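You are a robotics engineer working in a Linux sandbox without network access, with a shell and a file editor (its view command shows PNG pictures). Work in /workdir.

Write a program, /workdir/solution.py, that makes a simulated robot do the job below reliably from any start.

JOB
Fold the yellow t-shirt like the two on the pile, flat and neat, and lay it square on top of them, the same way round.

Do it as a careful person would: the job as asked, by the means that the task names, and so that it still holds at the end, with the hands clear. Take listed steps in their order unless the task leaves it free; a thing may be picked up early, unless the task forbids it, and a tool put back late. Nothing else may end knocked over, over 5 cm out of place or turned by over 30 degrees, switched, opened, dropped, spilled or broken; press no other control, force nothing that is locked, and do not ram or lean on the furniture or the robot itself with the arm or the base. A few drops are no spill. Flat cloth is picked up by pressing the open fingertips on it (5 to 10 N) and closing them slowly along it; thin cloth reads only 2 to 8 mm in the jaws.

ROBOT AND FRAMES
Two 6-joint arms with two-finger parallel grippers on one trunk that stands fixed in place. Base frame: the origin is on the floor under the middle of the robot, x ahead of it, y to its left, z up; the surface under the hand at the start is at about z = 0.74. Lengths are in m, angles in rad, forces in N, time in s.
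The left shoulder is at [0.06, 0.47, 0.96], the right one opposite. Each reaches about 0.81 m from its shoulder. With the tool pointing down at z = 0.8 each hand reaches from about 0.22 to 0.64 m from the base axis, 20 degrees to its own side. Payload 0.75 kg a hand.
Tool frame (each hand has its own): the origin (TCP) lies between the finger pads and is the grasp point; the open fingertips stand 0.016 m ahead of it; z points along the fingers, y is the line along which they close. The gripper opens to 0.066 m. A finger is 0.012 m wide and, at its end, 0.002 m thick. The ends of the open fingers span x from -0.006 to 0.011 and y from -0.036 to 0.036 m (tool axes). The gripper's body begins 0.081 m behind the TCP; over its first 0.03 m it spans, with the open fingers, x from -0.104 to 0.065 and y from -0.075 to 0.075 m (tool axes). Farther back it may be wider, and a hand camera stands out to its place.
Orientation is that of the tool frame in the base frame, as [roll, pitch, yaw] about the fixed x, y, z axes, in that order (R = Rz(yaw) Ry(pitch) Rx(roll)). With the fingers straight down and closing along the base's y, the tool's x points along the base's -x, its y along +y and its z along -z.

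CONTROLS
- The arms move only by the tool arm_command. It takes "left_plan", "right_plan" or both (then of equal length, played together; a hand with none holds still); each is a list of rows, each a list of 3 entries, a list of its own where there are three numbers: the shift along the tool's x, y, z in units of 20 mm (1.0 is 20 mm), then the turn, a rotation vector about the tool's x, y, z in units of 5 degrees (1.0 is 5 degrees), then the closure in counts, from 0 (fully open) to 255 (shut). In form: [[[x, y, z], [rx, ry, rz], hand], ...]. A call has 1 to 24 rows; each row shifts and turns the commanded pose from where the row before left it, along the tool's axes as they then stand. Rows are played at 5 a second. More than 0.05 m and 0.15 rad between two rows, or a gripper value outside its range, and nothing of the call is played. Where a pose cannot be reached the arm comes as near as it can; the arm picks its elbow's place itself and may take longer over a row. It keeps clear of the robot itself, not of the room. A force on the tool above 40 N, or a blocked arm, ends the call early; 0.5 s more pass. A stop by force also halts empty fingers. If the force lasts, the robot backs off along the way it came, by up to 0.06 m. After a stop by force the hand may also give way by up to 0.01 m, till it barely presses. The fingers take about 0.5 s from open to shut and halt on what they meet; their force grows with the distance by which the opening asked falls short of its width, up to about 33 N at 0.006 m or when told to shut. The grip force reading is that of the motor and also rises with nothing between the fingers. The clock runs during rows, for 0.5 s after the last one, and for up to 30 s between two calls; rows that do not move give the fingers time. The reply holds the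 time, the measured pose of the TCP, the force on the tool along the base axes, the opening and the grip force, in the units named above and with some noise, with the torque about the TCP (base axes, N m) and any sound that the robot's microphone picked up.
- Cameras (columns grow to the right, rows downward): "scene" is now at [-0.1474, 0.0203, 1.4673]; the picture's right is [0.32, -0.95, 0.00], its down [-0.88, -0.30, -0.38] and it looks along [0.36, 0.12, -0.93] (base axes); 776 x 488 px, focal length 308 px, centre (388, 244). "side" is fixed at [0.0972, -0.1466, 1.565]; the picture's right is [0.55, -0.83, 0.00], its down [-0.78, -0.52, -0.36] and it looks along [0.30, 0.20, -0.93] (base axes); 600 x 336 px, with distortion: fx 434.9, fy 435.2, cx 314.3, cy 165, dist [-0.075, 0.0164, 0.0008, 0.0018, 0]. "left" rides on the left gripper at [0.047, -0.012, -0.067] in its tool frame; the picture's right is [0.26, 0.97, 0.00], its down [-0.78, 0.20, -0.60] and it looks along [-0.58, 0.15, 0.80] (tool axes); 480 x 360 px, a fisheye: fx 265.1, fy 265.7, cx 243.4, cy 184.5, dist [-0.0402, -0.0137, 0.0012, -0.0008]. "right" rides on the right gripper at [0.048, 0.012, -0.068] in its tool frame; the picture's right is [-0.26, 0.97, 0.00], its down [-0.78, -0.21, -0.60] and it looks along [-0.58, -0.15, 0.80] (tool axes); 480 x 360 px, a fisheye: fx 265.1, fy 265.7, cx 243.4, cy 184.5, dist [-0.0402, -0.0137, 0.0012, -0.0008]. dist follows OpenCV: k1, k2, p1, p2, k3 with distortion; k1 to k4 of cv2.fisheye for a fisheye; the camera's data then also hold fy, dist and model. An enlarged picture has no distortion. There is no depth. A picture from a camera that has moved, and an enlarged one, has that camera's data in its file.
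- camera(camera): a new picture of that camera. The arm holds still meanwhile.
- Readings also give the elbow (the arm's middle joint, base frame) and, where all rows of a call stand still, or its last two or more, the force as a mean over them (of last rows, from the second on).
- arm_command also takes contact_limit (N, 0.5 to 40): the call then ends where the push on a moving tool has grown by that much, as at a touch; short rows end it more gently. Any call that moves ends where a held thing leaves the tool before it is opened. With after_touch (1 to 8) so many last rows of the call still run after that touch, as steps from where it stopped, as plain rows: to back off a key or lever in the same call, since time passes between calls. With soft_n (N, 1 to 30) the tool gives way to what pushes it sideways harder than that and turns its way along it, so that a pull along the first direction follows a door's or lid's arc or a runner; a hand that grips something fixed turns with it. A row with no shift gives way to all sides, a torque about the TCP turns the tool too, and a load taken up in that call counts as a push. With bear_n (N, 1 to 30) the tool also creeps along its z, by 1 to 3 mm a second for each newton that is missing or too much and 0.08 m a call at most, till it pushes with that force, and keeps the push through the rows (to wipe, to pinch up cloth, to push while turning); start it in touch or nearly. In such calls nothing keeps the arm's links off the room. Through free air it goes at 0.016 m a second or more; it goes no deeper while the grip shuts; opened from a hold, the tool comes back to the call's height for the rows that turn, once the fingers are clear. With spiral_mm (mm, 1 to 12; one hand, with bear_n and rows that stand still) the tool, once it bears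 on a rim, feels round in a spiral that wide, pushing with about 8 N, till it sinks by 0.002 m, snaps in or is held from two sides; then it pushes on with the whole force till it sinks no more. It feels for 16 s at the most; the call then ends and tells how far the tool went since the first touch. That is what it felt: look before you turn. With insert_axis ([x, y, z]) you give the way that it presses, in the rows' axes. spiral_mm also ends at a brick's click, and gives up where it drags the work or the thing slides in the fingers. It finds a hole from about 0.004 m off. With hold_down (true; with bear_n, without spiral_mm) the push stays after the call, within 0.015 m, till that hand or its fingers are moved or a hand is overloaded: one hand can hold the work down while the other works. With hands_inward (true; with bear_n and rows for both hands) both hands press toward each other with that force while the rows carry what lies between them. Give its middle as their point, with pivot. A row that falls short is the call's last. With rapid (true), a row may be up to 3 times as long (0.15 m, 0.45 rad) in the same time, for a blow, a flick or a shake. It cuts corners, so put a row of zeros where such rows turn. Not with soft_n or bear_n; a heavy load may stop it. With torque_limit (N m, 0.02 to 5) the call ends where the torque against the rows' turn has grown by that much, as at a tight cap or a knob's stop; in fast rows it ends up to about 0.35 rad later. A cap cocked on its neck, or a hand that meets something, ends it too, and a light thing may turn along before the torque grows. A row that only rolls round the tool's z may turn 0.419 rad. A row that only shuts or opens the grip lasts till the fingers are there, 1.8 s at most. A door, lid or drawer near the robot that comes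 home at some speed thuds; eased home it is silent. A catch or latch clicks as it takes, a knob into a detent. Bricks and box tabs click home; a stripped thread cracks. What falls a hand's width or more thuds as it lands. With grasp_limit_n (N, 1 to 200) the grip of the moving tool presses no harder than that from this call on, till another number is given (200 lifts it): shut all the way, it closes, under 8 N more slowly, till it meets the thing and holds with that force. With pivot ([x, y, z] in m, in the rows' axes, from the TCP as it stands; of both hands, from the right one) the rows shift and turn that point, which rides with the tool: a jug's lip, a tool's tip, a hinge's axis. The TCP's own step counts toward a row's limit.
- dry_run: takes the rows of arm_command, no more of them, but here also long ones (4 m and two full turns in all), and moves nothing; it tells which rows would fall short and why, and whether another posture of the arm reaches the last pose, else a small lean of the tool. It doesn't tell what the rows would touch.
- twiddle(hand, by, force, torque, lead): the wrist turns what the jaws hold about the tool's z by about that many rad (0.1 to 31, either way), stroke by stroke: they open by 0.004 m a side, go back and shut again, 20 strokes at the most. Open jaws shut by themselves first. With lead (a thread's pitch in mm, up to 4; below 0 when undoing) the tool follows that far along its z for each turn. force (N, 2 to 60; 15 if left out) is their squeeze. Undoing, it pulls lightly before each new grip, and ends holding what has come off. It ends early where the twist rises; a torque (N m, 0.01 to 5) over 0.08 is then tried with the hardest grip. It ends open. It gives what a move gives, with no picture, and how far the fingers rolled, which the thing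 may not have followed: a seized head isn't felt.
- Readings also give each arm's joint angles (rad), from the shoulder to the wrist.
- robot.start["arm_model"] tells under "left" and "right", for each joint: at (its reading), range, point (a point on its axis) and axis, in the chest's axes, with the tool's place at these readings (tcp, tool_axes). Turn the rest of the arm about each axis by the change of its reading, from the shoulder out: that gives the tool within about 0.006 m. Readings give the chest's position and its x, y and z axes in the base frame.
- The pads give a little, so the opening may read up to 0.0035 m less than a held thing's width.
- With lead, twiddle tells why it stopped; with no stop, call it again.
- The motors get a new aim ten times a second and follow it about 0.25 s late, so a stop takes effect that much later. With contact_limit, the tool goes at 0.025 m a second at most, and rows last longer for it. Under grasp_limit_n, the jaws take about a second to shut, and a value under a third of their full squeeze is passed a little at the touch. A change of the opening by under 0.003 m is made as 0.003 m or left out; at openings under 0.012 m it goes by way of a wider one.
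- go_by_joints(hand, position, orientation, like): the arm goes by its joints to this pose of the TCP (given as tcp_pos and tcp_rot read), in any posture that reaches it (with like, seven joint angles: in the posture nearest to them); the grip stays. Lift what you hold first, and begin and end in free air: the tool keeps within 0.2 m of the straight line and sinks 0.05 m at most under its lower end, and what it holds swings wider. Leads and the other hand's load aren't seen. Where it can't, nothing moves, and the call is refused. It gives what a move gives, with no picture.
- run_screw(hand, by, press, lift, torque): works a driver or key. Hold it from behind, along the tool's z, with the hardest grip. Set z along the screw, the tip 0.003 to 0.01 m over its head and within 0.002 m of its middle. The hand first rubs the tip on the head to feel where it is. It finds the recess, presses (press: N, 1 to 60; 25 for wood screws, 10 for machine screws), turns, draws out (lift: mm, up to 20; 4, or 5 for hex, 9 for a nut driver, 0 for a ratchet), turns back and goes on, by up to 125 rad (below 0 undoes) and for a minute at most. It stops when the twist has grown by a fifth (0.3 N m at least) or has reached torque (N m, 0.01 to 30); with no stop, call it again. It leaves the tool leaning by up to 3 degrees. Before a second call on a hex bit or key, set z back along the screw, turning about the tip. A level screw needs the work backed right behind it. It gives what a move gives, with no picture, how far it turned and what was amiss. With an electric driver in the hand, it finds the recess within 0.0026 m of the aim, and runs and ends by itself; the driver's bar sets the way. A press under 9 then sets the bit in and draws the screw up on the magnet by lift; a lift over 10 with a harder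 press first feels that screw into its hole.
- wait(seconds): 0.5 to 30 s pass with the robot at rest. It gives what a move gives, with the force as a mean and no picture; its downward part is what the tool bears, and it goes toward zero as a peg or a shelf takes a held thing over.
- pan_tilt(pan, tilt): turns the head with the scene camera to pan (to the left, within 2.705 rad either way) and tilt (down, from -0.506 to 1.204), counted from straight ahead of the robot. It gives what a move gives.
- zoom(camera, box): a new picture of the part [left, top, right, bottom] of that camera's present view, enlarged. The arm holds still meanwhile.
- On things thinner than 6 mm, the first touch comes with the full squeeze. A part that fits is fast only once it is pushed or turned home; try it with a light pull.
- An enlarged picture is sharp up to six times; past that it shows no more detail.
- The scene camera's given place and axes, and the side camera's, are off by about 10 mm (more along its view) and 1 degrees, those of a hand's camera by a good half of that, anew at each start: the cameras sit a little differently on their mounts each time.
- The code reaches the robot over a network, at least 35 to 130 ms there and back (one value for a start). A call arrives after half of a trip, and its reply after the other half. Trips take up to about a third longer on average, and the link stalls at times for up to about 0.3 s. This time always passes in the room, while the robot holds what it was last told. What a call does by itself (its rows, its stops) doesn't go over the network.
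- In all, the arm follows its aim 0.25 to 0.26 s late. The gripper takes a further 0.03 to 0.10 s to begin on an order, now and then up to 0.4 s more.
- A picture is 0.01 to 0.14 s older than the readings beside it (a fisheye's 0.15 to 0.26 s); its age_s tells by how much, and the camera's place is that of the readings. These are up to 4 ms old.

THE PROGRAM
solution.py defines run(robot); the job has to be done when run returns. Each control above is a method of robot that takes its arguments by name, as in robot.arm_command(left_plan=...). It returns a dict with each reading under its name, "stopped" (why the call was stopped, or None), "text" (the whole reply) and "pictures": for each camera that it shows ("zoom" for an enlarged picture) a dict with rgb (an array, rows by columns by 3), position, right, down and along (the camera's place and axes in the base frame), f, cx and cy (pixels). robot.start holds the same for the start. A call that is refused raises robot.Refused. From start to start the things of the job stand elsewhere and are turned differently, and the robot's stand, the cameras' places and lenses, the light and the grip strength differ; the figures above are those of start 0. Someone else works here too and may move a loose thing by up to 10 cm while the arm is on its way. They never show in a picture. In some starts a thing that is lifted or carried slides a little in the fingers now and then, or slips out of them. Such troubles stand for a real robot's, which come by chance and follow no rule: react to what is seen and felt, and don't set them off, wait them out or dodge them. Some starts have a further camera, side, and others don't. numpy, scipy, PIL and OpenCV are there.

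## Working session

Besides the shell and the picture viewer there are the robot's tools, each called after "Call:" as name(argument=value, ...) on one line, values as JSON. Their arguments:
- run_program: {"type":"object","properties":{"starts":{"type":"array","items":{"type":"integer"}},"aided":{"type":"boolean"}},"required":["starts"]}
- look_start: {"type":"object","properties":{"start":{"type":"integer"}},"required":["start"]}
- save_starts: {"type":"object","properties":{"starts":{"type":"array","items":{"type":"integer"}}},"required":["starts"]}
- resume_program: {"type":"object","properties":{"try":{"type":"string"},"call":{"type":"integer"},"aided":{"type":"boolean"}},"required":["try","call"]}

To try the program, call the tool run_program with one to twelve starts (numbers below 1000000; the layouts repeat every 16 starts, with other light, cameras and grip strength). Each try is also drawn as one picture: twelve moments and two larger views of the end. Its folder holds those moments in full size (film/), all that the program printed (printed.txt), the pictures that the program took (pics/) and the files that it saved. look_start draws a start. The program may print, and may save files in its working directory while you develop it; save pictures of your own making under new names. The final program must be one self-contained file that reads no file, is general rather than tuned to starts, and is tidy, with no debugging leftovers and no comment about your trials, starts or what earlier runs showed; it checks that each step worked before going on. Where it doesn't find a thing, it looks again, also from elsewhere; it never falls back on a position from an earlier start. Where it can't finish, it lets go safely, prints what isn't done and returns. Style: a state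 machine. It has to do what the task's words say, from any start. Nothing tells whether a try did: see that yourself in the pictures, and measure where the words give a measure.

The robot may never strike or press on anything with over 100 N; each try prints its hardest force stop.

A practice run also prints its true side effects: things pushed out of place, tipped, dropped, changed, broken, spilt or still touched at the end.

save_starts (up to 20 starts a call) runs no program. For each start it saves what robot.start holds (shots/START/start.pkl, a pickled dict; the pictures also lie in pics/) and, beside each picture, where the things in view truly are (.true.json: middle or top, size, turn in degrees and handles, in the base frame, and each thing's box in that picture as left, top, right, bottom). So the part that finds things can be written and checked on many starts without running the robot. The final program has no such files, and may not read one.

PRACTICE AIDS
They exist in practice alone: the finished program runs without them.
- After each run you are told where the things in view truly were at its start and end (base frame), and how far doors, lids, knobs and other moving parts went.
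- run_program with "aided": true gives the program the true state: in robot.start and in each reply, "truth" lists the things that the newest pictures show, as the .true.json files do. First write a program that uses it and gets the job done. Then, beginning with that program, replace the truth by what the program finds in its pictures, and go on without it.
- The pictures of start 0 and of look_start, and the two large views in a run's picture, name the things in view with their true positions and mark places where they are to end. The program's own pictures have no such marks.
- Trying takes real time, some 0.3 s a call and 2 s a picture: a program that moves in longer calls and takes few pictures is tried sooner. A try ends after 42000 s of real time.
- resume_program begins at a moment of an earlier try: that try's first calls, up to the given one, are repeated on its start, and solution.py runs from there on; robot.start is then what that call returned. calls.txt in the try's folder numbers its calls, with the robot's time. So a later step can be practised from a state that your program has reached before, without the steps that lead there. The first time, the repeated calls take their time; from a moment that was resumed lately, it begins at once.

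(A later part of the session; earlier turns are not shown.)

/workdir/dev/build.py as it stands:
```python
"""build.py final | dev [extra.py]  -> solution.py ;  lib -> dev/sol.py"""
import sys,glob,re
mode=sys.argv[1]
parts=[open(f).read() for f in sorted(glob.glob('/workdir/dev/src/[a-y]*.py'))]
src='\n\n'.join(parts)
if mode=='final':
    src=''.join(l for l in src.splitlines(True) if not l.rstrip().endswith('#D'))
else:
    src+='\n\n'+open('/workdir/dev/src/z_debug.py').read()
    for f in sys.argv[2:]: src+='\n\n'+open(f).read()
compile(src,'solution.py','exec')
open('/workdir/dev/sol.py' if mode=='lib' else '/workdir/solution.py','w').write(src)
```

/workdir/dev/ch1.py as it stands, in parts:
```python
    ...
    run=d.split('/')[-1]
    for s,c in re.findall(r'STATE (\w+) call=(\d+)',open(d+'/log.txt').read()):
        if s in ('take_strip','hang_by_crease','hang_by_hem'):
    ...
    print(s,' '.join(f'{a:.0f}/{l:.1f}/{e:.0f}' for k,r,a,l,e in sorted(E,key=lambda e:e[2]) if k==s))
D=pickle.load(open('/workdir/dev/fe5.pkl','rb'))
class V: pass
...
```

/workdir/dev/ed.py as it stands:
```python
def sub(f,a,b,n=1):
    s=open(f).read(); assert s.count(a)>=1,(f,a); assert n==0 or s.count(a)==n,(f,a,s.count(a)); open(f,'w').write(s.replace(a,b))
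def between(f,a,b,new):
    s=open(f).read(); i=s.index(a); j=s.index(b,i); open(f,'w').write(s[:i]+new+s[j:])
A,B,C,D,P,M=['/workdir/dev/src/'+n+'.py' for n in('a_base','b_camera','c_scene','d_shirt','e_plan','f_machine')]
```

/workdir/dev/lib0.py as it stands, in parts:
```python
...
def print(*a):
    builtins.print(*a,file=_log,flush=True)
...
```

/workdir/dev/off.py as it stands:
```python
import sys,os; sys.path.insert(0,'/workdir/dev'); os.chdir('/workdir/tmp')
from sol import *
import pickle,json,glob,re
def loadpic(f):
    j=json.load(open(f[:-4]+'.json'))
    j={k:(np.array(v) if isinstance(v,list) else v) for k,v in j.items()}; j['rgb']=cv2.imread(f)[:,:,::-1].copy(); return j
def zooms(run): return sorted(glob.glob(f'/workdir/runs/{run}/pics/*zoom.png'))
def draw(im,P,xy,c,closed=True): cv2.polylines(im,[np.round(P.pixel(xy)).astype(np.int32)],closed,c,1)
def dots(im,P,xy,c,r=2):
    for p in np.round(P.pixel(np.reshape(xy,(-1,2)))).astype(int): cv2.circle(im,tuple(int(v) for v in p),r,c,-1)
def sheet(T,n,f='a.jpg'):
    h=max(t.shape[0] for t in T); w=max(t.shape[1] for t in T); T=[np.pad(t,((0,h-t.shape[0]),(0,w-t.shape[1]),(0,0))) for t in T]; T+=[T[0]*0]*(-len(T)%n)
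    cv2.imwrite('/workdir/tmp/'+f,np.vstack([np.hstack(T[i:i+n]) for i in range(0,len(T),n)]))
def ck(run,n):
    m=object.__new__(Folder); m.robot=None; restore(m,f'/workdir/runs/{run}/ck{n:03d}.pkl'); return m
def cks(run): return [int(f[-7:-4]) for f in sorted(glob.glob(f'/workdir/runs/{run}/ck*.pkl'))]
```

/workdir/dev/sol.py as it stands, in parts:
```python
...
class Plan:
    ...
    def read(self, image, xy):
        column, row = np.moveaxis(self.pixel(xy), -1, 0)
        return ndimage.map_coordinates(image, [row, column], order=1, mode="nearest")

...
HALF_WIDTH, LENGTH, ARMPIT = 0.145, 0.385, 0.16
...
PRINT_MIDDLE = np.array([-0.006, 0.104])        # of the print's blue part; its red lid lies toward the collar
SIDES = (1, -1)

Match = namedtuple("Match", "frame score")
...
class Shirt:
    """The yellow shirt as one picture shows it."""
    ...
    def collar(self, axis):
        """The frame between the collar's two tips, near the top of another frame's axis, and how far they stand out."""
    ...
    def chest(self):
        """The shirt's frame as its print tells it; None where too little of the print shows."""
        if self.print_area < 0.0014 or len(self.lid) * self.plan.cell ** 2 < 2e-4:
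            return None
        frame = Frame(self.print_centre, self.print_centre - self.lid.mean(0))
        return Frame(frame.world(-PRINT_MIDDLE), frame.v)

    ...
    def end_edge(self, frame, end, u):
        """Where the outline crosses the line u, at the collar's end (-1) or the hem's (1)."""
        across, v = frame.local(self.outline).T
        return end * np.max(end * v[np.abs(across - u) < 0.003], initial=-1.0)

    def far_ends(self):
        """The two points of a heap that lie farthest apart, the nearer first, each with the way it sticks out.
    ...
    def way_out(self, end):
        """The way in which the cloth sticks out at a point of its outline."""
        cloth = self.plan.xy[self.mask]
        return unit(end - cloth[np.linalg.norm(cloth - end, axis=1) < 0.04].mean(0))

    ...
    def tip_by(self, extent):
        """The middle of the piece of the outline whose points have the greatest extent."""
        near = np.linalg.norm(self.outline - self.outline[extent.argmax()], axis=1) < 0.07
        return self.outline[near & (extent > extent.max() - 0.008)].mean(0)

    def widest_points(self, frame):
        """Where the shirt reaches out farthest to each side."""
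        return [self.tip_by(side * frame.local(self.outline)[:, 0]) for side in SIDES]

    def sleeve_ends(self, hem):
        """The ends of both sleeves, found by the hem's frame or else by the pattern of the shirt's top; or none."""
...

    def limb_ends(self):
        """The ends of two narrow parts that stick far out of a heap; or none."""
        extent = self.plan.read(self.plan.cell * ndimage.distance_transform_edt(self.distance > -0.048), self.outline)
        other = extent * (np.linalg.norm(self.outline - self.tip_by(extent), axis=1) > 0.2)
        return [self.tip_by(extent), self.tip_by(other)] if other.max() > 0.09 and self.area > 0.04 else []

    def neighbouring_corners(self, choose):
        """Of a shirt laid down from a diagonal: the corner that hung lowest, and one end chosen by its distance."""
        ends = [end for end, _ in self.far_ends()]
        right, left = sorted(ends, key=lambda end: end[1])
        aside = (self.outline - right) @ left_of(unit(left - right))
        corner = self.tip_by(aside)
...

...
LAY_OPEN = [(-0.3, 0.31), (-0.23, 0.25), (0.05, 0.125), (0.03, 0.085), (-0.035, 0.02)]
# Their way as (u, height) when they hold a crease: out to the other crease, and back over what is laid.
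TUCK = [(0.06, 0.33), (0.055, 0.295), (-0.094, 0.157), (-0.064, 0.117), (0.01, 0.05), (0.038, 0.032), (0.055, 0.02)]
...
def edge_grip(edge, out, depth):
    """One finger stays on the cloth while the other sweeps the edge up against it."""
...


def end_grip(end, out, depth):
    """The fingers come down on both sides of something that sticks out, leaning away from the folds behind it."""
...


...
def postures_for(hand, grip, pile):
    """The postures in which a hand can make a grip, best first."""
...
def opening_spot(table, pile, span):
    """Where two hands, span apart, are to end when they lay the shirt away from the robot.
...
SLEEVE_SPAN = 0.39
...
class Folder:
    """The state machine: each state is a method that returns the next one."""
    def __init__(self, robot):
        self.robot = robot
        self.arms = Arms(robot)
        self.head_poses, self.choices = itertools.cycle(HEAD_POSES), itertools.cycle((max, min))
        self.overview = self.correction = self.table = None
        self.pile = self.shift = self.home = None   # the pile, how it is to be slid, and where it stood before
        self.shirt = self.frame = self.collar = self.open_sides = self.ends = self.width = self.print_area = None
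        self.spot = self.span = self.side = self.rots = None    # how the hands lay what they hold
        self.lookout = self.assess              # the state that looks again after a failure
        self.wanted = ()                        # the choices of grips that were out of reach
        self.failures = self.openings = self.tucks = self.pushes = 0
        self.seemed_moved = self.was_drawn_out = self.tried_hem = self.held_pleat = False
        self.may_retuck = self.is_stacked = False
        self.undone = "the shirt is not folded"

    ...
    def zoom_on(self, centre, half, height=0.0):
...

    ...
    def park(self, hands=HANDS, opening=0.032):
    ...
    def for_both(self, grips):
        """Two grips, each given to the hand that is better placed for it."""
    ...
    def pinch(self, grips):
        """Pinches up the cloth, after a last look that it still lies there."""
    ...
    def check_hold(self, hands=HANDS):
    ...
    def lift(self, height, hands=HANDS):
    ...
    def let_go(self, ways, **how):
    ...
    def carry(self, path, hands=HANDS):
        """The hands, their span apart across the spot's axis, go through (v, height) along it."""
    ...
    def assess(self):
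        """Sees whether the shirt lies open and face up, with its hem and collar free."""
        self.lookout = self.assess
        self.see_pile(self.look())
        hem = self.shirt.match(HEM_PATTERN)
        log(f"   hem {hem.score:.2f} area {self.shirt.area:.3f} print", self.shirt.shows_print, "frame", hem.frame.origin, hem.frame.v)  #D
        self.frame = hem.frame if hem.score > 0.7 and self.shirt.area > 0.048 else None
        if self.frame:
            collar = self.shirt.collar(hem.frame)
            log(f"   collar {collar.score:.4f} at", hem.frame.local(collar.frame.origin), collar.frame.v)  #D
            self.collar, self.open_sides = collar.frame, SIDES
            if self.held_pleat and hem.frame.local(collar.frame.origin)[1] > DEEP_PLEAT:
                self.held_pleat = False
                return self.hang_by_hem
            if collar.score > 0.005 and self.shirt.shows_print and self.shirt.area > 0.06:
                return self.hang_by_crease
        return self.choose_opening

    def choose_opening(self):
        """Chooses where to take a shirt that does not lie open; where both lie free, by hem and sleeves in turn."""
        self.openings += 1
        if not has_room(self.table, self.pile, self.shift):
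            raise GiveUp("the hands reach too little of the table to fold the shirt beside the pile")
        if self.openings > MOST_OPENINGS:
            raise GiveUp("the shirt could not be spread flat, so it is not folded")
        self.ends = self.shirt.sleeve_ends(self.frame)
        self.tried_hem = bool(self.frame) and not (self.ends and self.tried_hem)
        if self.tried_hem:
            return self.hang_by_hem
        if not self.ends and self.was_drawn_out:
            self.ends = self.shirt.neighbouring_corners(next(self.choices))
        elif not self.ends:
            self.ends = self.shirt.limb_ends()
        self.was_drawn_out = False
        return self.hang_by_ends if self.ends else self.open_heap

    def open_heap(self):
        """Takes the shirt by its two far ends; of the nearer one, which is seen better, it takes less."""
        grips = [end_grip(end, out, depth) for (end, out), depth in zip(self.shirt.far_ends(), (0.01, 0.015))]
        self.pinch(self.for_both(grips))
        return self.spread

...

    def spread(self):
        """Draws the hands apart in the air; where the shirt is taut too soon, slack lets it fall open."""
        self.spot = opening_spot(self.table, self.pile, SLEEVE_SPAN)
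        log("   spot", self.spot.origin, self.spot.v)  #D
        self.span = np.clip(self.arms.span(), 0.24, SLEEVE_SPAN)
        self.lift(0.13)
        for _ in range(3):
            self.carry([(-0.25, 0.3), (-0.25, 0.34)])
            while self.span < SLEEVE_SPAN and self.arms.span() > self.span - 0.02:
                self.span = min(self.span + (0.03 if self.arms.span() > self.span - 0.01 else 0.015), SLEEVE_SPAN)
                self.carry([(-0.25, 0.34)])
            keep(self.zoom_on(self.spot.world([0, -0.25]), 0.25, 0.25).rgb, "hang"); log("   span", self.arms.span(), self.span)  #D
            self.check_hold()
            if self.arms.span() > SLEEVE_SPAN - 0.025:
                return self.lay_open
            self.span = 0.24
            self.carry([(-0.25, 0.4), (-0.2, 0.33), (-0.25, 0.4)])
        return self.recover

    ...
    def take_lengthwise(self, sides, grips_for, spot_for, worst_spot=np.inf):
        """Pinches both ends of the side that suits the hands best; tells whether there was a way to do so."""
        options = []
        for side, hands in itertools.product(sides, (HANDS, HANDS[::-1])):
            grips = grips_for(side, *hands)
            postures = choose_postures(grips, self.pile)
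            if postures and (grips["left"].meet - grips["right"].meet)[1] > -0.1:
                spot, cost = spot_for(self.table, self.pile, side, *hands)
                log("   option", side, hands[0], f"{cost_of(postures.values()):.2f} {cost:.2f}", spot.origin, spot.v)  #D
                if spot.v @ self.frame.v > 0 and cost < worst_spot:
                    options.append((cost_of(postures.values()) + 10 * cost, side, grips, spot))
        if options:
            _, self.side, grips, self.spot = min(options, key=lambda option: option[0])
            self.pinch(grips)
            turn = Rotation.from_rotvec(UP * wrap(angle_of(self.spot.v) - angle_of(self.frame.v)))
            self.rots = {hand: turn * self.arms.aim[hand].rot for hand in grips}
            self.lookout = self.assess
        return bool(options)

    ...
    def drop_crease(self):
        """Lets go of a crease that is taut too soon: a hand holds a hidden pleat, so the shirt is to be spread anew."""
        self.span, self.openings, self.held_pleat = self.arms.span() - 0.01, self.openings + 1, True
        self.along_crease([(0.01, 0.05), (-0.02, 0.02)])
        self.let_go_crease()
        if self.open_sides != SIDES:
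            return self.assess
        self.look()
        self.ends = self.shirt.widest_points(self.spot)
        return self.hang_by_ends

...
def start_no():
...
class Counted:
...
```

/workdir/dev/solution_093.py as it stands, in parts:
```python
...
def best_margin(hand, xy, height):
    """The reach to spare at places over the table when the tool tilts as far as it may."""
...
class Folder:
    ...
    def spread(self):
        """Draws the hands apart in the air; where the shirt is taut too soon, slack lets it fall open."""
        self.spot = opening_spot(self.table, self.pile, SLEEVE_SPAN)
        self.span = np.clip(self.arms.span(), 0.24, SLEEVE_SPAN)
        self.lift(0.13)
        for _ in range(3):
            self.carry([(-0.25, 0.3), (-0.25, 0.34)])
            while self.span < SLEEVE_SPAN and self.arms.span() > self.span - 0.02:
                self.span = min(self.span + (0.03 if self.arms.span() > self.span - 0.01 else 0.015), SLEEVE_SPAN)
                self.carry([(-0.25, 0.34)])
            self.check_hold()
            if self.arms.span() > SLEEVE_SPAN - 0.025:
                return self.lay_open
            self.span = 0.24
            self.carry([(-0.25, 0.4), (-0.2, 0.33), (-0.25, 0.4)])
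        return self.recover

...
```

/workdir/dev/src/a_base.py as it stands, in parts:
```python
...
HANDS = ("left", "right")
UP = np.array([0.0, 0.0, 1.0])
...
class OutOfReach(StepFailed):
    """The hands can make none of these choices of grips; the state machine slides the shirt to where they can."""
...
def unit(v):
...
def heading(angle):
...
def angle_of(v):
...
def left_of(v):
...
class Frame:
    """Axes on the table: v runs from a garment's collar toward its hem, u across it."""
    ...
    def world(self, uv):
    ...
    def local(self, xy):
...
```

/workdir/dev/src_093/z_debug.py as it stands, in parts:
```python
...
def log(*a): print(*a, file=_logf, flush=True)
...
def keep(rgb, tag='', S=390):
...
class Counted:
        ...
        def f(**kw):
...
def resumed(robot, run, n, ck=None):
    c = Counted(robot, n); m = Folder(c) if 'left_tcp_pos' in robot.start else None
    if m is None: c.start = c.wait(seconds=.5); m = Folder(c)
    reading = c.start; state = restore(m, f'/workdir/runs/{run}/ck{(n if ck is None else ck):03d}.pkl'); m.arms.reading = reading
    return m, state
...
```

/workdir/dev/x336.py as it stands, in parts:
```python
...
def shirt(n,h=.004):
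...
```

```bash
cd /workdir/dev; cat > e10.py <<'EOF'
from ed import *
sub(D,'''        if self.print_area < 0.0014 or len(self.lid) * self.plan.cell ** 2 < 2e-4:
            return None
        frame = Frame(self.print_centre, self.print_centre - self.lid.mean(0))
''','''        if self.print_area < 0.0018 or len(self.lid) * self.plan.cell ** 2 < 1.4e-4:
            return None
        frame = Frame(self.print_centre, heading(angle_of(self.print_centre - self.lid.mean(0)) + LID_SLANT))
''')
sub(D,'''SIDES = (1, -1)
''','''LID_SLANT = 0.12                                # by how much the line through both leans from the shirt's axis
SIDES = (1, -1)
''')
sub(D,'''    def limb_ends(self):''','''    def chest_ends(self):
        """What reaches out farthest to both sides of the print, where that is more than a rolled edge; or none."""
        frame = self.chest()
        if not frame:
            return []
        u, v = frame.local(self.outline).T
        ends = [self.tip_by(side * u - 0.25 * v - (v > ARMPIT + 0.04)) for side in SIDES]
        reach = frame.local(ends)[:, 0] * SIDES
        return ends if reach.min() > 0.095 and reach.sum() > 0.25 else []

    def collar_end(self):
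        """Where the print tells that the collar lies, and the way out of the shirt there; or none."""
        frame = self.chest()
        if frame:
            return [frame.world([0.0, self.end_edge(frame, -1, 0.0)]), -frame.v]
        ends = [end for end, _ in self.far_ends()]
        end = min(ends, key=lambda end: np.linalg.norm(end - self.print_centre))
        return [end, unit(end - self.centre)] if self.shows_print and np.linalg.norm(np.subtract(*ends)) > 0.3 else []

    def limb_ends(self):''')
sub(M,'''        self.seemed_moved = self.was_drawn_out = self.tried_hem = self.held_pleat = False
        self.may_retuck = self.is_stacked = False
''','''        self.way = self.last_way = None         # by what the shirt is to hang, and by what it last hung
        self.seemed_moved = self.was_drawn_out = self.held_pleat = self.may_retuck = self.is_stacked = False
''')
sub(M,'''        self.frame = hem.frame if hem.score > 0.7 and self.shirt.area > 0.048 else None
''','''        is_upright = (self.shirt.chest() or hem.frame).v @ hem.frame.v > 0.5
        self.frame = hem.frame if hem.score > 0.7 and self.shirt.area > 0.048 and is_upright else None
''')
between(M,'''        """Chooses where to take a shirt that does not lie open''','''        self.openings += 1''','''        """Chooses the best way to hang a shirt that does not lie open, but not the same way twice running."""
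''')
between(M,'''        self.ends = self.shirt.sleeve_ends(self.frame)''','''    def spread(self):''','''        shirt = self.shirt
        corners = shirt.neighbouring_corners(next(self.choices)) if self.was_drawn_out else shirt.limb_ends()
        ways = {"hem": (self.frame, self.hang_by_hem),
                "sleeves": (shirt.sleeve_ends(self.frame), self.hang_by_ends),
                "chest": (shirt.chest_ends(), self.hang_by_ends),
                "collar": (shirt.collar_end(), self.hang_by_collar),
                "corners": (corners, self.hang_by_ends)}
        self.way = next((way for way, (ends, _) in ways.items() if ends and way != self.last_way), None)
        self.way = forced_way(self, ways)  #D
        log("   way", self.way, [way for way, (ends, _) in ways.items() if ends])  #D
        self.ends, state = ways.get(self.way, (None, self.open_heap))
        return state

    def take_up(self, grips):
        """Pinches up the shirt in the chosen way."""
        self.pinch(grips)
        self.last_way, self.was_drawn_out = self.way, False

    def open_heap(self):
        """Takes the shirt by its two far ends; of the nearer one, which is seen better, it takes less."""
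        grips = [end_grip(end, out, depth) for (end, out), depth in zip(self.shirt.far_ends(), (0.01, 0.015))]
        self.take_up(self.for_both(grips))
        return self.spread

    def hang_by_ends(self):
        """Takes the shirt by the ends of its sleeves, or by two other corners that lie free."""
        self.take_up(self.for_both([edge_grip(end, self.shirt.way_out(end), 0.022) for end in self.ends]))
        return self.spread

    def hang_by_collar(self):
        """Hangs the shirt from one hand at its collar, so that what is rolled under falls free, and lays it down.

        It comes to lie face up where the hand takes it from its own side, as seen from the hem.
        """
        grip, options = edge_grip(*self.ends, 0.022), []
        for hand, side in zip(HANDS, SIDES):
            for cost, _, rot in postures_for(hand, grip, self.pile)[:1]:
                options.append((cost + 10 * (side * left_of(grip.across) @ rot.apply(UP)[:2] > 0), hand))
        if not options:
            raise OutOfReach(*({hand: grip} for hand in HANDS))
        _, hand = min(options)
        self.take_up({hand: grip})
        self.spot, self.span = opening_spot(self.table, self.pile, SLEEVE_SPAN), 0.0
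        self.lift(0.15, [hand])
        self.carry(LAY_BY_COLLAR[:2], [hand])
        keep(self.zoom_on(self.spot.world([0, -0.25]), 0.25, 0.25).rgb, "hang"); log("   collar options", options)  #D
        self.check_hold([hand])
        self.carry(LAY_BY_COLLAR[2:], [hand])
        self.let_go({hand: self.spot.v})
        return self.assess

''')
sub(M,'''        self.pinch(self.for_both(grips))
        self.spot, self.span = hem_spot''','''        self.take_up(self.for_both(grips))
        self.spot, self.span = hem_spot''')
sub(M,'''                self.held_pleat = False
                return self.hang_by_hem''','''                self.held_pleat, self.way = False, "hem"
                return self.hang_by_hem''')
sub(M,'''        self.ends = self.shirt.widest_points(self.spot)
''','''        self.ends, self.way = self.shirt.widest_points(self.spot), "sleeves"
''')
sub(M,'''            self.rots = {hand: turn * self.arms.aim[hand].rot for hand in grips}
            self.lookout = self.assess
''','''            self.rots = {hand: turn * self.arms.aim[hand].rot for hand in grips}
            self.lookout, self.last_way, self.was_drawn_out = self.assess, None, False
''')
sub(P,'''# Their way as (u, height) when they hold a crease''','''LAY_BY_COLLAR = [(-0.2, 0.33), (-0.27, 0.44), (-0.28, 0.38), (0.0, 0.06), (0.03, 0.02)]     # the same for one hand
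# Their way as (u, height) when they hold a crease''')
open('src/z_debug.py','a').write('''
def forced_way(m, ways):
    if globals().get('FORCE_WAYS'): return FORCE_WAYS.pop(0)
    return m.way
''')
EOF
PYTHONPATH=. python3 e10.py; python3 build.py lib x_par.py; sed -i 's#/workdir/dev/fe5.pkl#fe5.pkl#' ch1.py; python3 ch1.py | tail -n +4; cat > ch2.py <<'EOF'
from off import *
T=[]
for run in '089_start26 089_start42 089_start58 089_start74 089_start90 076_start215 076_start220 076_start225 082_start300 082_start301 069_start183'.split():
    d=f'/workdir/runs/{run}'
    for s,c in re.findall(r'STATE (\w+) call=(\d+)',open(d+'/log.txt').read()):
        if s=='choose_opening':
            try: m=ck(run,int(c))
            except Exception as e: continue
            S=Shirt(m.shirt.plan)
            if not S.shows_print: continue
            im=S.plan.rgb.copy(); f=S.chest()
            if f: draw(im,S.plan,f.world([[0,0],[0,.2]]),(255,255,255))
            if S.chest_ends(): dots(im,S.plan,S.chest_ends(),(255,0,0),6)
            if S.collar_end(): e,o=S.collar_end(); dots(im,S.plan,e,(0,255,0),6); draw(im,S.plan,np.array([e,e+.04*o]),(0,255,0))
            im=cv2.resize(im,(230,230),interpolation=cv2.INTER_AREA)[:,:,::-1].copy(); cv2.putText(im,run[9:],(3,16),0,.5,(0,0,255),2); T.append(im)
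sheet(T,8)
EOF
python3 ch2.py
```

```text
10 089_start10 0 [0. 0.] 51.0 51.0
10 089_start10 1 [0. 0.] 49.0 49.0
10 089_start26 0 [0. 0.] 51.0 51.0
10 089_start26 1 [0. 0.] 50.0 50.0
10 089_start42 0 [0. 0.] 51.0 51.0
10 089_start58 0 [0. 0.] 51.0 51.0
10 089_start74 0 [0. 0.] 51.0 51.0
10 089_start74 1 [0. 0.] 49.0 49.0
10 089_start90 0 [0. 0.] 52.0 52.0
10 088_start314 0 [0. 0.] 52.0 52.0
10 090_start330 0 [0. 0.] 52.0 52.0
10 090_start330 1 [169. 220.] 50.0 -58.0
10 093_start346 0 [210. 211.] 53.0 -90.0
10 093_start346 1 [168. 214.] 56.0 -52.0
```

View /workdir/tmp/a.jpg

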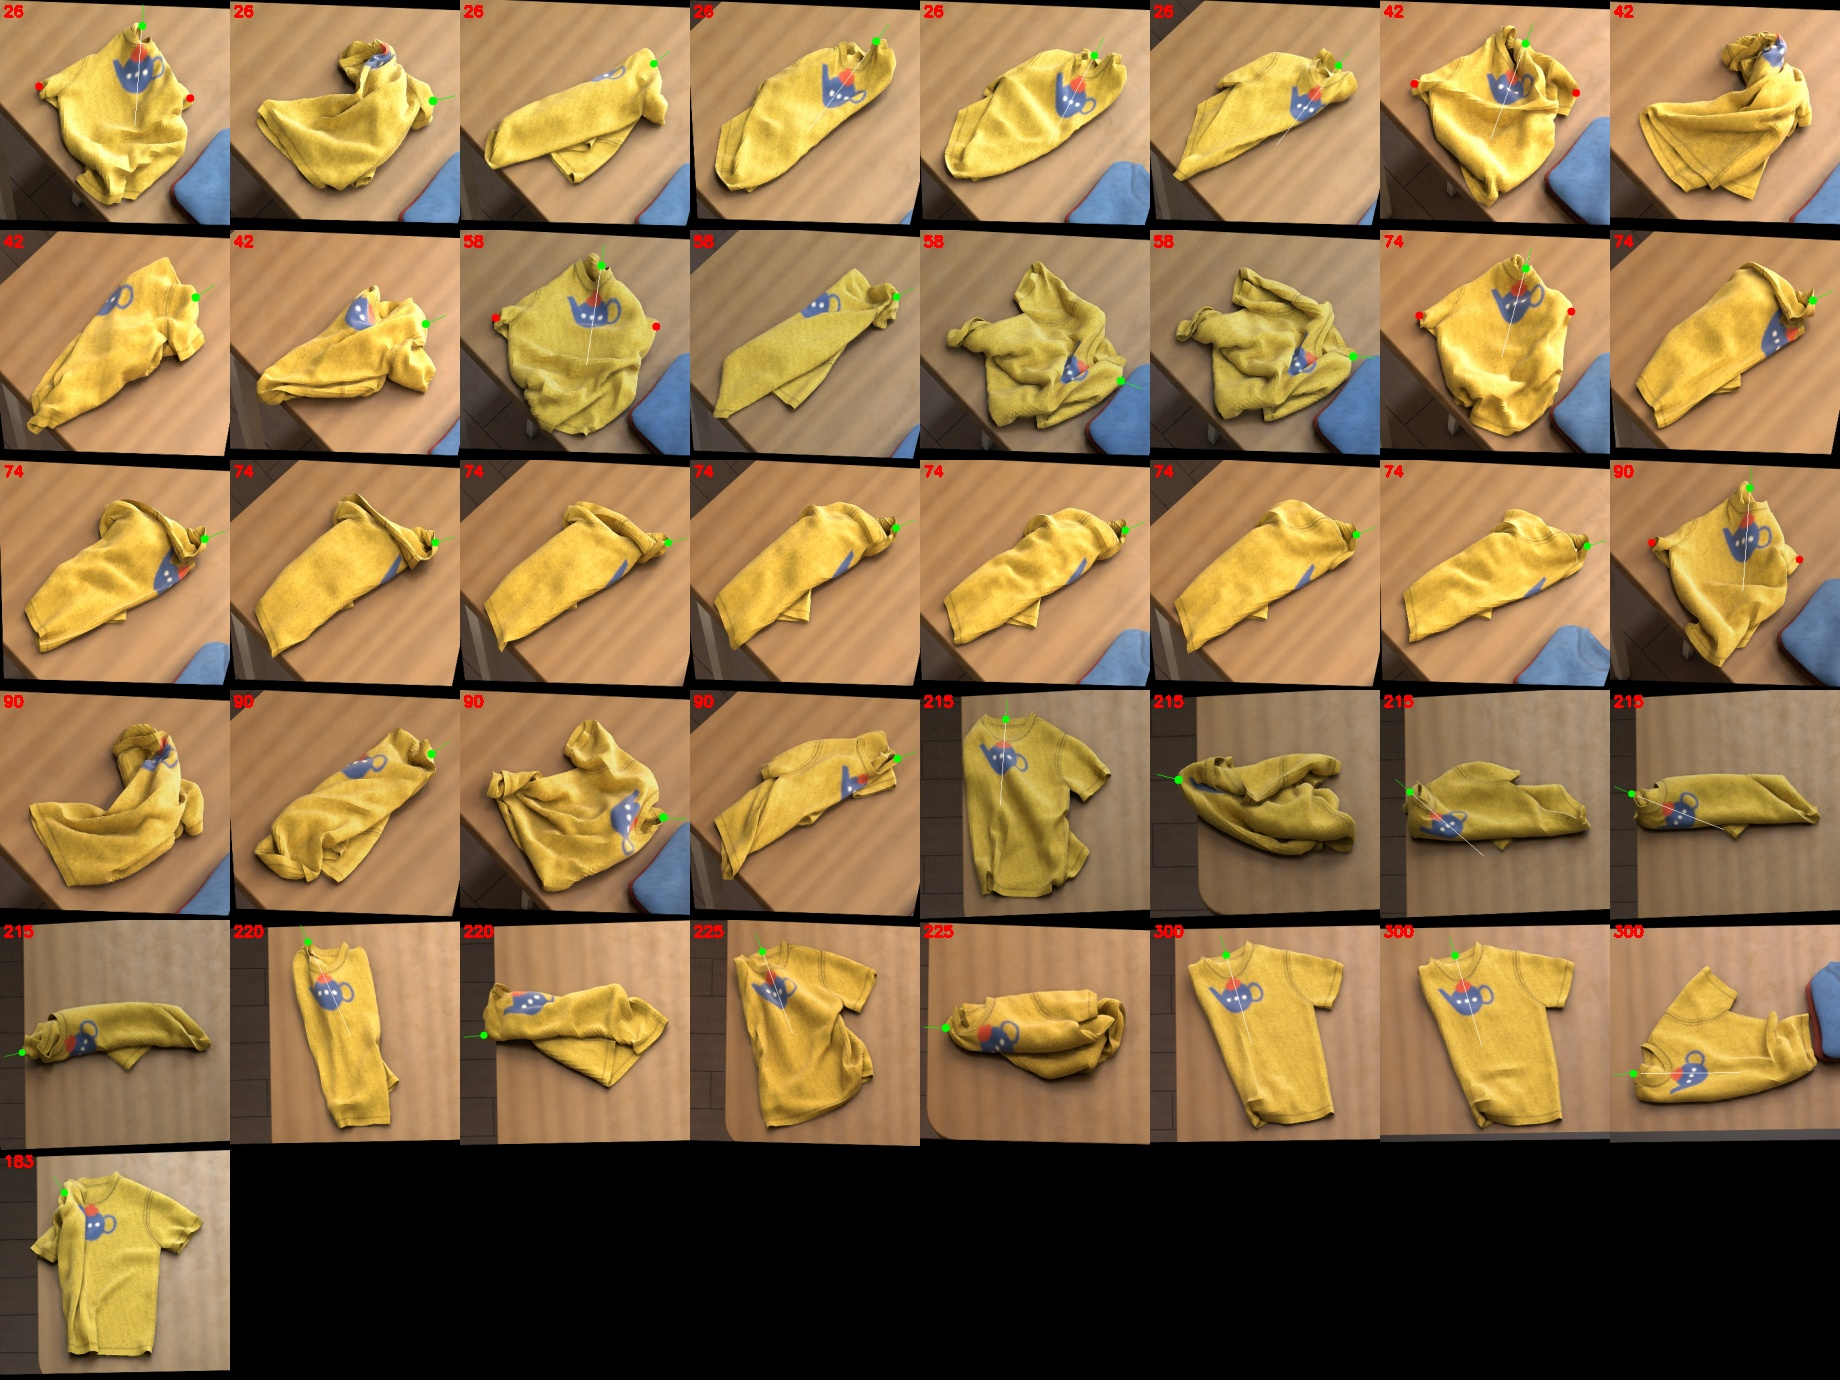

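```bash
cd /workdir/dev; cat > x_var.py <<'EOF'
LIMIT=190
PILES=1
VARIANTS={3:dict(WRONG=74),6:dict(WRONG=74),4:dict(WRONG=39),2:dict(STRIP=1),8:dict(STRIP=1),13:dict(STRIP=1),15:dict(STRIP=1)}
_checkpoint=checkpoint
def checkpoint(m,state):
    _checkpoint(m,state)
    t=m.arms.reading['time_s']
    if t>LIMIT and state.__name__ in ('open_heap','hang_by_ends','hang_by_hem','hang_by_crease','hang_by_collar') or t>LIMIT+50: raise KeyboardInterrupt
    if state.__name__=='spread': globals().pop('WRONG_NOW',0)
    if state.__name__=='tuck_sides' and globals().get('STOP_AT_TUCK'): raise KeyboardInterrupt
_far=Shirt.far_ends
def far_ends(s):
    e=_far(s)
    if 'WRONG_NOW' not in globals(): return e
    a=heading(angle_of(e[1][0]-e[0][0])+np.radians(WRONG_NOW)); p=s.outline@a
    return [(q,s.way_out(q)) for q in sorted((s.outline[p.argmax()],s.outline[p.argmin()]),key=lambda q:q[0])]
Shirt.far_ends=far_ends
_cs=Folder.check_strip
def check_strip(m):
    if globals().pop('STRIP',0): globals()['STOP_AT_TUCK']=1; return m.assess
    return _cs(m)
Folder.check_strip=check_strip
EOF
cat > x_run.py <<'EOF'
def run(robot):
    globals().update(VARIANTS.get(start_no(),{}))
    if 'WRONG' in globals(): globals().update(WRONG_NOW=WRONG,STOP_AT_TUCK=1)
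    try: Folder(Counted(robot)).run()
    except BaseException:
        import traceback; log(traceback.format_exc()[-900:])
EOF
python3 build.py lib x_par.py; timeout 200 python3 mock.py 10 7 2>&1 | tail -6 | cut -c1-250; cat mock.py | head -80
```

```text
  slide [-0.043  0.025]
The shirt lies folded on the pile.
10 t=173 reach 0.0002 gap -0.010 assess choose open_h spread lay_op assess hang_b stretc tuck_s check_ take_s lay_on check_ slide_ check_ draw_o flatte check_ finish {('pile', 'open_heap', 'right'): np.float64(0.001), ('gap', 'take_strip'): np.float6
  shift [-0.039  0.227]
The shirt lies folded on the pile.
7 t=153 reach 0.0001 gap -0.001 lay_op assess hang_b stretc tuck_s check_ fetch_ check_ take_s lay_on flatte check_ finish return finish {('gap', 'take_strip'): np.float64(0.001), ('pile', 'return_pile', 'right'): np.float64(0.012)} [0.65 0.06] [-1. 
"""kinematic mock: checks row limits, reach and python errors; the shirt is a polygon set by state"""
import sys; sys.path.insert(0,'/workdir/dev')
from off import *
import sol
HALF=np.array([(.025,.004),(.046,0),(.056,.011),(.14,.048),(.215,.1),(.18,.165),(.145,.165),(.145,.385)]); FOLD=np.array([(.025,.009),(.046,0),(.056,.013),(.07,.03),(.075,.385)])
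CORN=np.vstack([HALF[:-1],[(.085,.385)]]); MIRROR=int(os.environ.get('MIRROR',0))
def shape(a,b): return np.vstack([a,b[::-1]*[-1,1]])
UPS=np.array([(.025,.009),(.046,0),(.056,.013),(.13,.035),(.215,.04),(.19,.11),(.145,.11),(.145,.31)])
CAM=dict(position=np.array([-.119,0,1.493]),right=np.array([0,-1.,0]),down=np.array([-.7513,0,-.66]),along=np.array([.66,0,-.7513]),f=308.,cx=388.,cy=244.)
class Mock:
    class Refused(Exception): pass
    def __init__(s,n):
        s.table,s.pile,s.poly=pickle.load(open('layouts.pkl','rb'))[n]; s.h=.004; s.print=None; s.t=0
        s.p={h:np.array([.33,y,1.02]) for h,y in zip(HANDS,(.11,-.15))}; s.R={h:tool_rotation(0) for h in HANDS}; s.o={h:.066 for h in HANDS}; s.start=s.reply(); s.worst=1; s.gap=1; s.hit={}
    def reply(s,**k):
        r=dict(stopped=None,text='',time_s=round(s.t,1),**k)
        for h in HANDS: r.update({h+'_joint angles':[0]*7,h+'_tcp_pos':s.p[h].copy(),h+'_tcp_rot':s.R[h].as_euler('xyz'),h+'_opening':max(s.o[h],.003),h+'_ft_force':[0,0,0],h+'_ft_torque':[0,0,0]})
        return r
    def pan_tilt(s,**k): return s.reply()
    def go_by_joints(s,**k): return s.reply()
    def wait(s,seconds): return s.reply()
    def arm_command(s,**k):
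        plans={h:k[h+'_plan'] for h in HANDS if h+'_plan' in k}; n=len(list(plans.values())[0]); assert n<=24 and all(len(p)==n for p in plans.values()); s.t+=.2*n+.6; m=3 if k.get('rapid') else 1
        for i in range(n):
            for h,p in plans.items():
                d,w,g=p[i]; assert np.linalg.norm(d)*.02<=.05*m and np.linalg.norm(w)*np.radians(5)<=.15*m and 0<=g<=255,(d,w,g)
                s.p[h]=s.p[h]+s.R[h].apply(d)*.02; s.R[h]=s.R[h]*Rotation.from_rotvec(np.array(w)*np.radians(5)); s.o[h]=.066*(1-g/255)
                s.worst=min(s.worst,reach_margin(h,s.tip(h),s.R[h]))
                H=hand_points(s.tip(h),s.R[h]); box=Box(s.pile,[1,0]).corners()
                for name,d in(('deck',np.minimum(DECK_X-H[:,0],DECK_Z-H[:,2]).max()),('table',(TABLE_Z-H[:,2]).max()),('pile',np.minimum(depth_in(box,H),TABLE_Z+.045-H[:,2]).max())):
                    if d>0: s.hit[name,s.state,h]=round(max(s.hit.get((name,s.state,h),0),d),3)
            g=hands_gap(*[(s.tip(h),s.R[h]) for h in HANDS]); s.gap=min(s.gap,g)
            if g<0: s.hit['gap',s.state]=round(max(s.hit.get(('gap',s.state),0),-g),3)
        return s.reply()
    def tip(s,h): return s.p[h]+s.R[h].apply(FINGERTIP)
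    def render(s,c):
        c=dict(c,rgb=np.full((488,776,3),(70,50,45),np.uint8)); v=View(c)
        def fill(P,col): cv2.fillPoly(c['rgb'],[np.round(v.pixel(P)*16).astype(np.int32)],col,cv2.LINE_AA,4)
        fill([at(p,0) for p in s.table],(200,155,110)); fill([at(p,.03) for p in s.pile],(90,125,175)); B=Box(s.pile,[-1,0]).frame; fill([at(B.world([.04*np.cos(a),-.085+.04*np.sin(a)]),.03) for a in np.linspace(0,np.pi,9)],(70,100,150)); fill([at(p,s.h) for p in s.poly],(215,180,55))
        if s.print is not None: fill([at(s.print+.02*heading(a),s.h) for a in range(6)],(50,60,130))
        for h in HANDS:
            if s.o[h]<.001 and s.state=='survey': fill(s.tip(h)+s.R[h].apply([[0,0,0],[0,.04,-.07],[0,-.04,-.07]]),(40,40,40))
        return c
    def camera(s,camera): return s.reply(pictures={'scene':s.render(CAM)})
    def zoom(s,camera,box):
        k=min(776/(box[2]-box[0]),488/(box[3]-box[1])); return s.reply(pictures={'zoom':s.render(dict(CAM,f=308*k,cx=388+(388-(box[0]+box[2])/2)*k,cy=244+(244-(box[1]+box[3])/2)*k))})
def play(n):
    r=Mock(n); r.state=None; seq=[]
    def ck(m,state):
        prev,new=r.state,state.__name__; r.state=m.state_name=new; seq.append(new); log('STATE',new,r.t)
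        if new=='recover': raise KeyboardInterrupt
        if new=='tuck_sides': m.span=.35
        if new=='slide_shirt':
            d=sliding_shift(m.wanted,m.shirt.outline,m.table,m.pile); print('  slide',d)
            if d is not None:
                r.poly=r.poly+.9*d
                if r.print is not None: r.print=r.print+.9*d
        if prev=='lay_open':
            f=Frame(m.spot.world([0,.06]),-m.spot.v); H=HALF.copy(); H[-1,1]=.27
            r.poly=f.world(shape(H,H)); r.print=None if MIRROR else f.world([0,.08])
        if prev=='hang_by_hem': r.poly=m.spot.world(shape(HALF,HALF)); r.print=m.spot.world([0,.08])
        if prev=='stretch_crease': r.f=m.spot; r.poly=r.f.world(shape(FOLD,FOLD)); r.print=r.f.world([0,.08])
        if new=='fetch_pile': r.home=r.pile; r.pile=r.pile+fetching_shift(m.table,m.pile); print('  shift',fetching_shift(m.table,m.pile))
        if prev=='lay_on_table': r.poly=m.spot.world([(-.09,.1),(.09,.1),(.095,-.1),(-.095,-.1)]); r.h=.016; r.print=m.spot.origin
        if prev=='slide_packet': r.poly=m.spot.world([(-.09,.1),(.09,.1),(.095,-.1),(-.095,-.1)]); r.print=m.spot.origin
        if prev in('lay_on_pile','draw_on_pile'): B=Box(r.pile,[-1,0]).frame; r.poly=B.world([(-.09,.1),(.09,.1),(.095,-.1),(-.095,-.1)]); r.h=.05; r.print=r.pile.mean(0)
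    push=Folder.push_pile
    def pushing(m,goal):
        push(m,goal)
        if r.state=='return_pile': r.pile=r.poly=r.home; r.print=r.pile.mean(0)
    Folder.push_pile=pushing
    sol.checkpoint=ck; c=Counted(r)
    try: Folder(c).run()
    except KeyboardInterrupt: pass
    Folder.push_pile=push
    print(n,f't={r.t:.0f} reach {r.worst:.4f} gap {r.gap:.3f}',' '.join(x[:6] for x in seq[5:]),r.hit, np.round(getattr(r,'f',Frame([0,0],[1,0])).origin,2),np.round(getattr(r,'f',Frame([0,0],[1,0])).v,2))
if __name__=='__main__':
    sol.keep=lambda *a,**k:None
    for a in sys.argv[1:]:
        if '=' in a: k,v=a.split('='); setattr(sol,k,eval(v) if v[0] in 'TF0123456789.' else v)
```

```bash
cd /workdir/dev; python3 - <<'EOF'
from ed import *
sub('mock.py',"        if new=='tuck_sides': m.span=.35\n","""        if new=='tuck_sides': m.span=.35
        if new=='hang_by_crease' and 'COLLAR' in os.environ:
            r.state='collar'; up=heading(angle_of(-m.collar.v)+float(os.environ['COLLAR'])); m.ends=[m.collar.origin-.08*-m.collar.v+.08*up,up]
            try: m.hang_by_collar(); m.park()
            except StepFailed as e: print('FAIL',e)
            raise KeyboardInterrupt
""")
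EOF
for a in 0 1.5 -1.5; do (COLLAR=$a timeout 280 python3 mock.py 0 2 4 7 10 13 2>&1 | cut -c1-250 > ../tmp/m$a.txt) & done; wait; cat ../tmp/m0.txt ../tmp/m1.5.txt ../tmp/m-1.5.txt; grep "collar options" ../tmp/log.txt | tail -18
```

```text
open_heap failed: the shirt lies out of reach
  slide [0.025 0.043]
0 t=67 reach 0.0007 gap 0.057 assess choose open_h spread lay_op assess hang_b {} [0. 0.] [1. 0.]
2 t=58 reach 0.0001 gap 0.068 lay_op assess hang_b {} [0. 0.] [1. 0.]
4 t=55 reach 0.0006 gap 0.065 lay_op assess hang_b {('pile', 'open_heap', 'right'): np.float64(0.004)} [0. 0.] [1. 0.]
7 t=58 reach 0.0000 gap 0.067 lay_op assess hang_b {} [0. 0.] [1. 0.]
open_heap failed: the shirt lies out of reach
  slide [-0.043  0.025]
FAIL the shirt lies out of reach
10 t=53 reach 0.0002 gap 0.028 assess choose open_h spread lay_op assess hang_b {('pile', 'open_heap', 'right'): np.float64(0.001)} [0. 0.] [1. 0.]
13 t=55 reach 0.0006 gap 0.064 lay_op assess hang_b {} [0. 0.] [1. 0.]
open_heap failed: the shirt lies out of reach
  slide [0.025 0.043]
0 t=67 reach 0.0007 gap 0.057 assess choose open_h spread lay_op assess hang_b {} [0. 0.] [1. 0.]
2 t=58 reach 0.0001 gap 0.068 lay_op assess hang_b {} [0. 0.] [1. 0.]
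4 t=54 reach 0.0006 gap 0.065 lay_op assess hang_b {('pile', 'open_heap', 'right'): np.float64(0.004)} [0. 0.] [1. 0.]
7 t=57 reach 0.0002 gap 0.067 lay_op assess hang_b {} [0. 0.] [1. 0.]
open_heap failed: the shirt lies out of reach
  slide [-0.043  0.025]
10 t=76 reach 0.0000 gap 0.028 assess choose open_h spread lay_op assess hang_b {('pile', 'open_heap', 'right'): np.float64(0.001)} [0. 0.] [1. 0.]
13 t=54 reach 0.0006 gap 0.064 lay_op assess hang_b {} [0. 0.] [1. 0.]
open_heap failed: the shirt lies out of reach
  slide [0.025 0.043]
FAIL the right hand cannot reach [0.531 0.128 0.76 ]
0 t=59 reach 0.0007 gap 0.057 assess choose open_h spread lay_op assess hang_b {('table', 'collar', 'right'): np.float64(0.005)} [0. 0.] [1. 0.]
2 t=59 reach 0.0001 gap 0.068 lay_op assess hang_b {} [0. 0.] [1. 0.]
FAIL the right hand cannot reach [0.531 0.128 0.76 ]
4 t=47 reach 0.0006 gap 0.065 lay_op assess hang_b {('pile', 'open_heap', 'right'): np.float64(0.004), ('table', 'collar', 'right'): np.float64(0.005)} [0. 0.] [1. 0.]
7 t=57 reach 0.0000 gap 0.067 lay_op assess hang_b {} [0. 0.] [1. 0.]
open_heap failed: the shirt lies out of reach
  slide [-0.043  0.025]
10 t=76 reach 0.0000 gap 0.028 assess choose open_h spread lay_op assess hang_b {('pile', 'open_heap', 'right'): np.float64(0.001)} [0. 0.] [1. 0.]
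FAIL the right hand cannot reach [0.531 0.128 0.76 ]
13 t=47 reach 0.0006 gap 0.064 lay_op assess hang_b {('table', 'collar', 'right'): np.float64(0.005)} [0. 0.] [1. 0.]
   collar options [(np.float64(0.13436444356076965), 'left')]
   collar options [(np.float64(10.228286338442686), 'left'), (np.float64(1.2945092868540842), 'right')]
   collar options [(np.float64(0.3143483060171296), 'left')]
   collar options [(np.float64(0.11395236144040986), 'left')]
   collar options [(np.float64(0.3921738156637491), 'left')]
   collar options [(np.float64(10.210271932077651), 'left')]
   collar options [(np.float64(0.13434575447479008), 'left')]
   collar options [(np.float64(0.314364579793169), 'left')]
   collar options [(np.float64(10.228270034657983), 'left'), (np.float64(1.2957935660007585), 'right')]
   collar options [(np.float64(1.0112245402691316), 'left'), (np.float64(1.0076651218031987), 'right')]
   collar options [(np.float64(0.1955087007860708), 'left'), (np.float64(11.32994284336062), 'right')]
   collar options [(np.float64(11.329985254382285), 'left'), (np.float64(0.19545396787156472), 'right')]
   collar options [(np.float64(0.39537233576211506), 'right')]
   collar options [(np.float64(1.2390035250897797), 'left'), (np.float64(10.457671608847125), 'right')]
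   collar options [(np.float64(0.3149215142473691), 'left')]
   collar options [(np.float64(10.227761303318832), 'left'), (np.float64(1.3391232092555079), 'right')]
   collar options [(np.float64(0.13369035219355946), 'left')]
```

```bash
cd /workdir/dev; python3 - <<'EOF'
from ed import *
sub(M,'''        self.spot, self.span = opening_spot(self.table, self.pile, SLEEVE_SPAN), 0.0
''','''        self.spot = opening_spot(self.table, self.pile, SLEEVE_SPAN)
        self.span = 2.5 * max(0.07 - best_margin(hand, self.spot.origin, 0.02), 0.0)
''')
sub(P,"(0.0, 0.06), (0.03, 0.02)]     # the same for one hand","(0.0, 0.06), (0.02, 0.025)]    # the same for one hand")
EOF
python3 build.py lib x_par.py; COLLAR=-1.5 timeout 280 python3 mock.py 0 4 13 2>&1 | cut -c1-250; python3 build.py dev x_par.py x_var.py x_run.py; rm -rf src_094; cp -r src src_094
```

```text
open_heap failed: the shirt lies out of reach
  slide [0.025 0.043]
0 t=68 reach 0.0002 gap 0.057 assess choose open_h spread lay_op assess hang_b {('table', 'collar', 'right'): np.float64(0.005)} [0. 0.] [1. 0.]
4 t=56 reach 0.0001 gap 0.065 lay_op assess hang_b {('pile', 'open_heap', 'right'): np.float64(0.004), ('table', 'collar', 'right'): np.float64(0.005)} [0. 0.] [1. 0.]
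13 t=56 reach 0.0001 gap 0.064 lay_op assess hang_b {('table', 'collar', 'right'): np.float64(0.005)} [0. 0.] [1. 0.]
```

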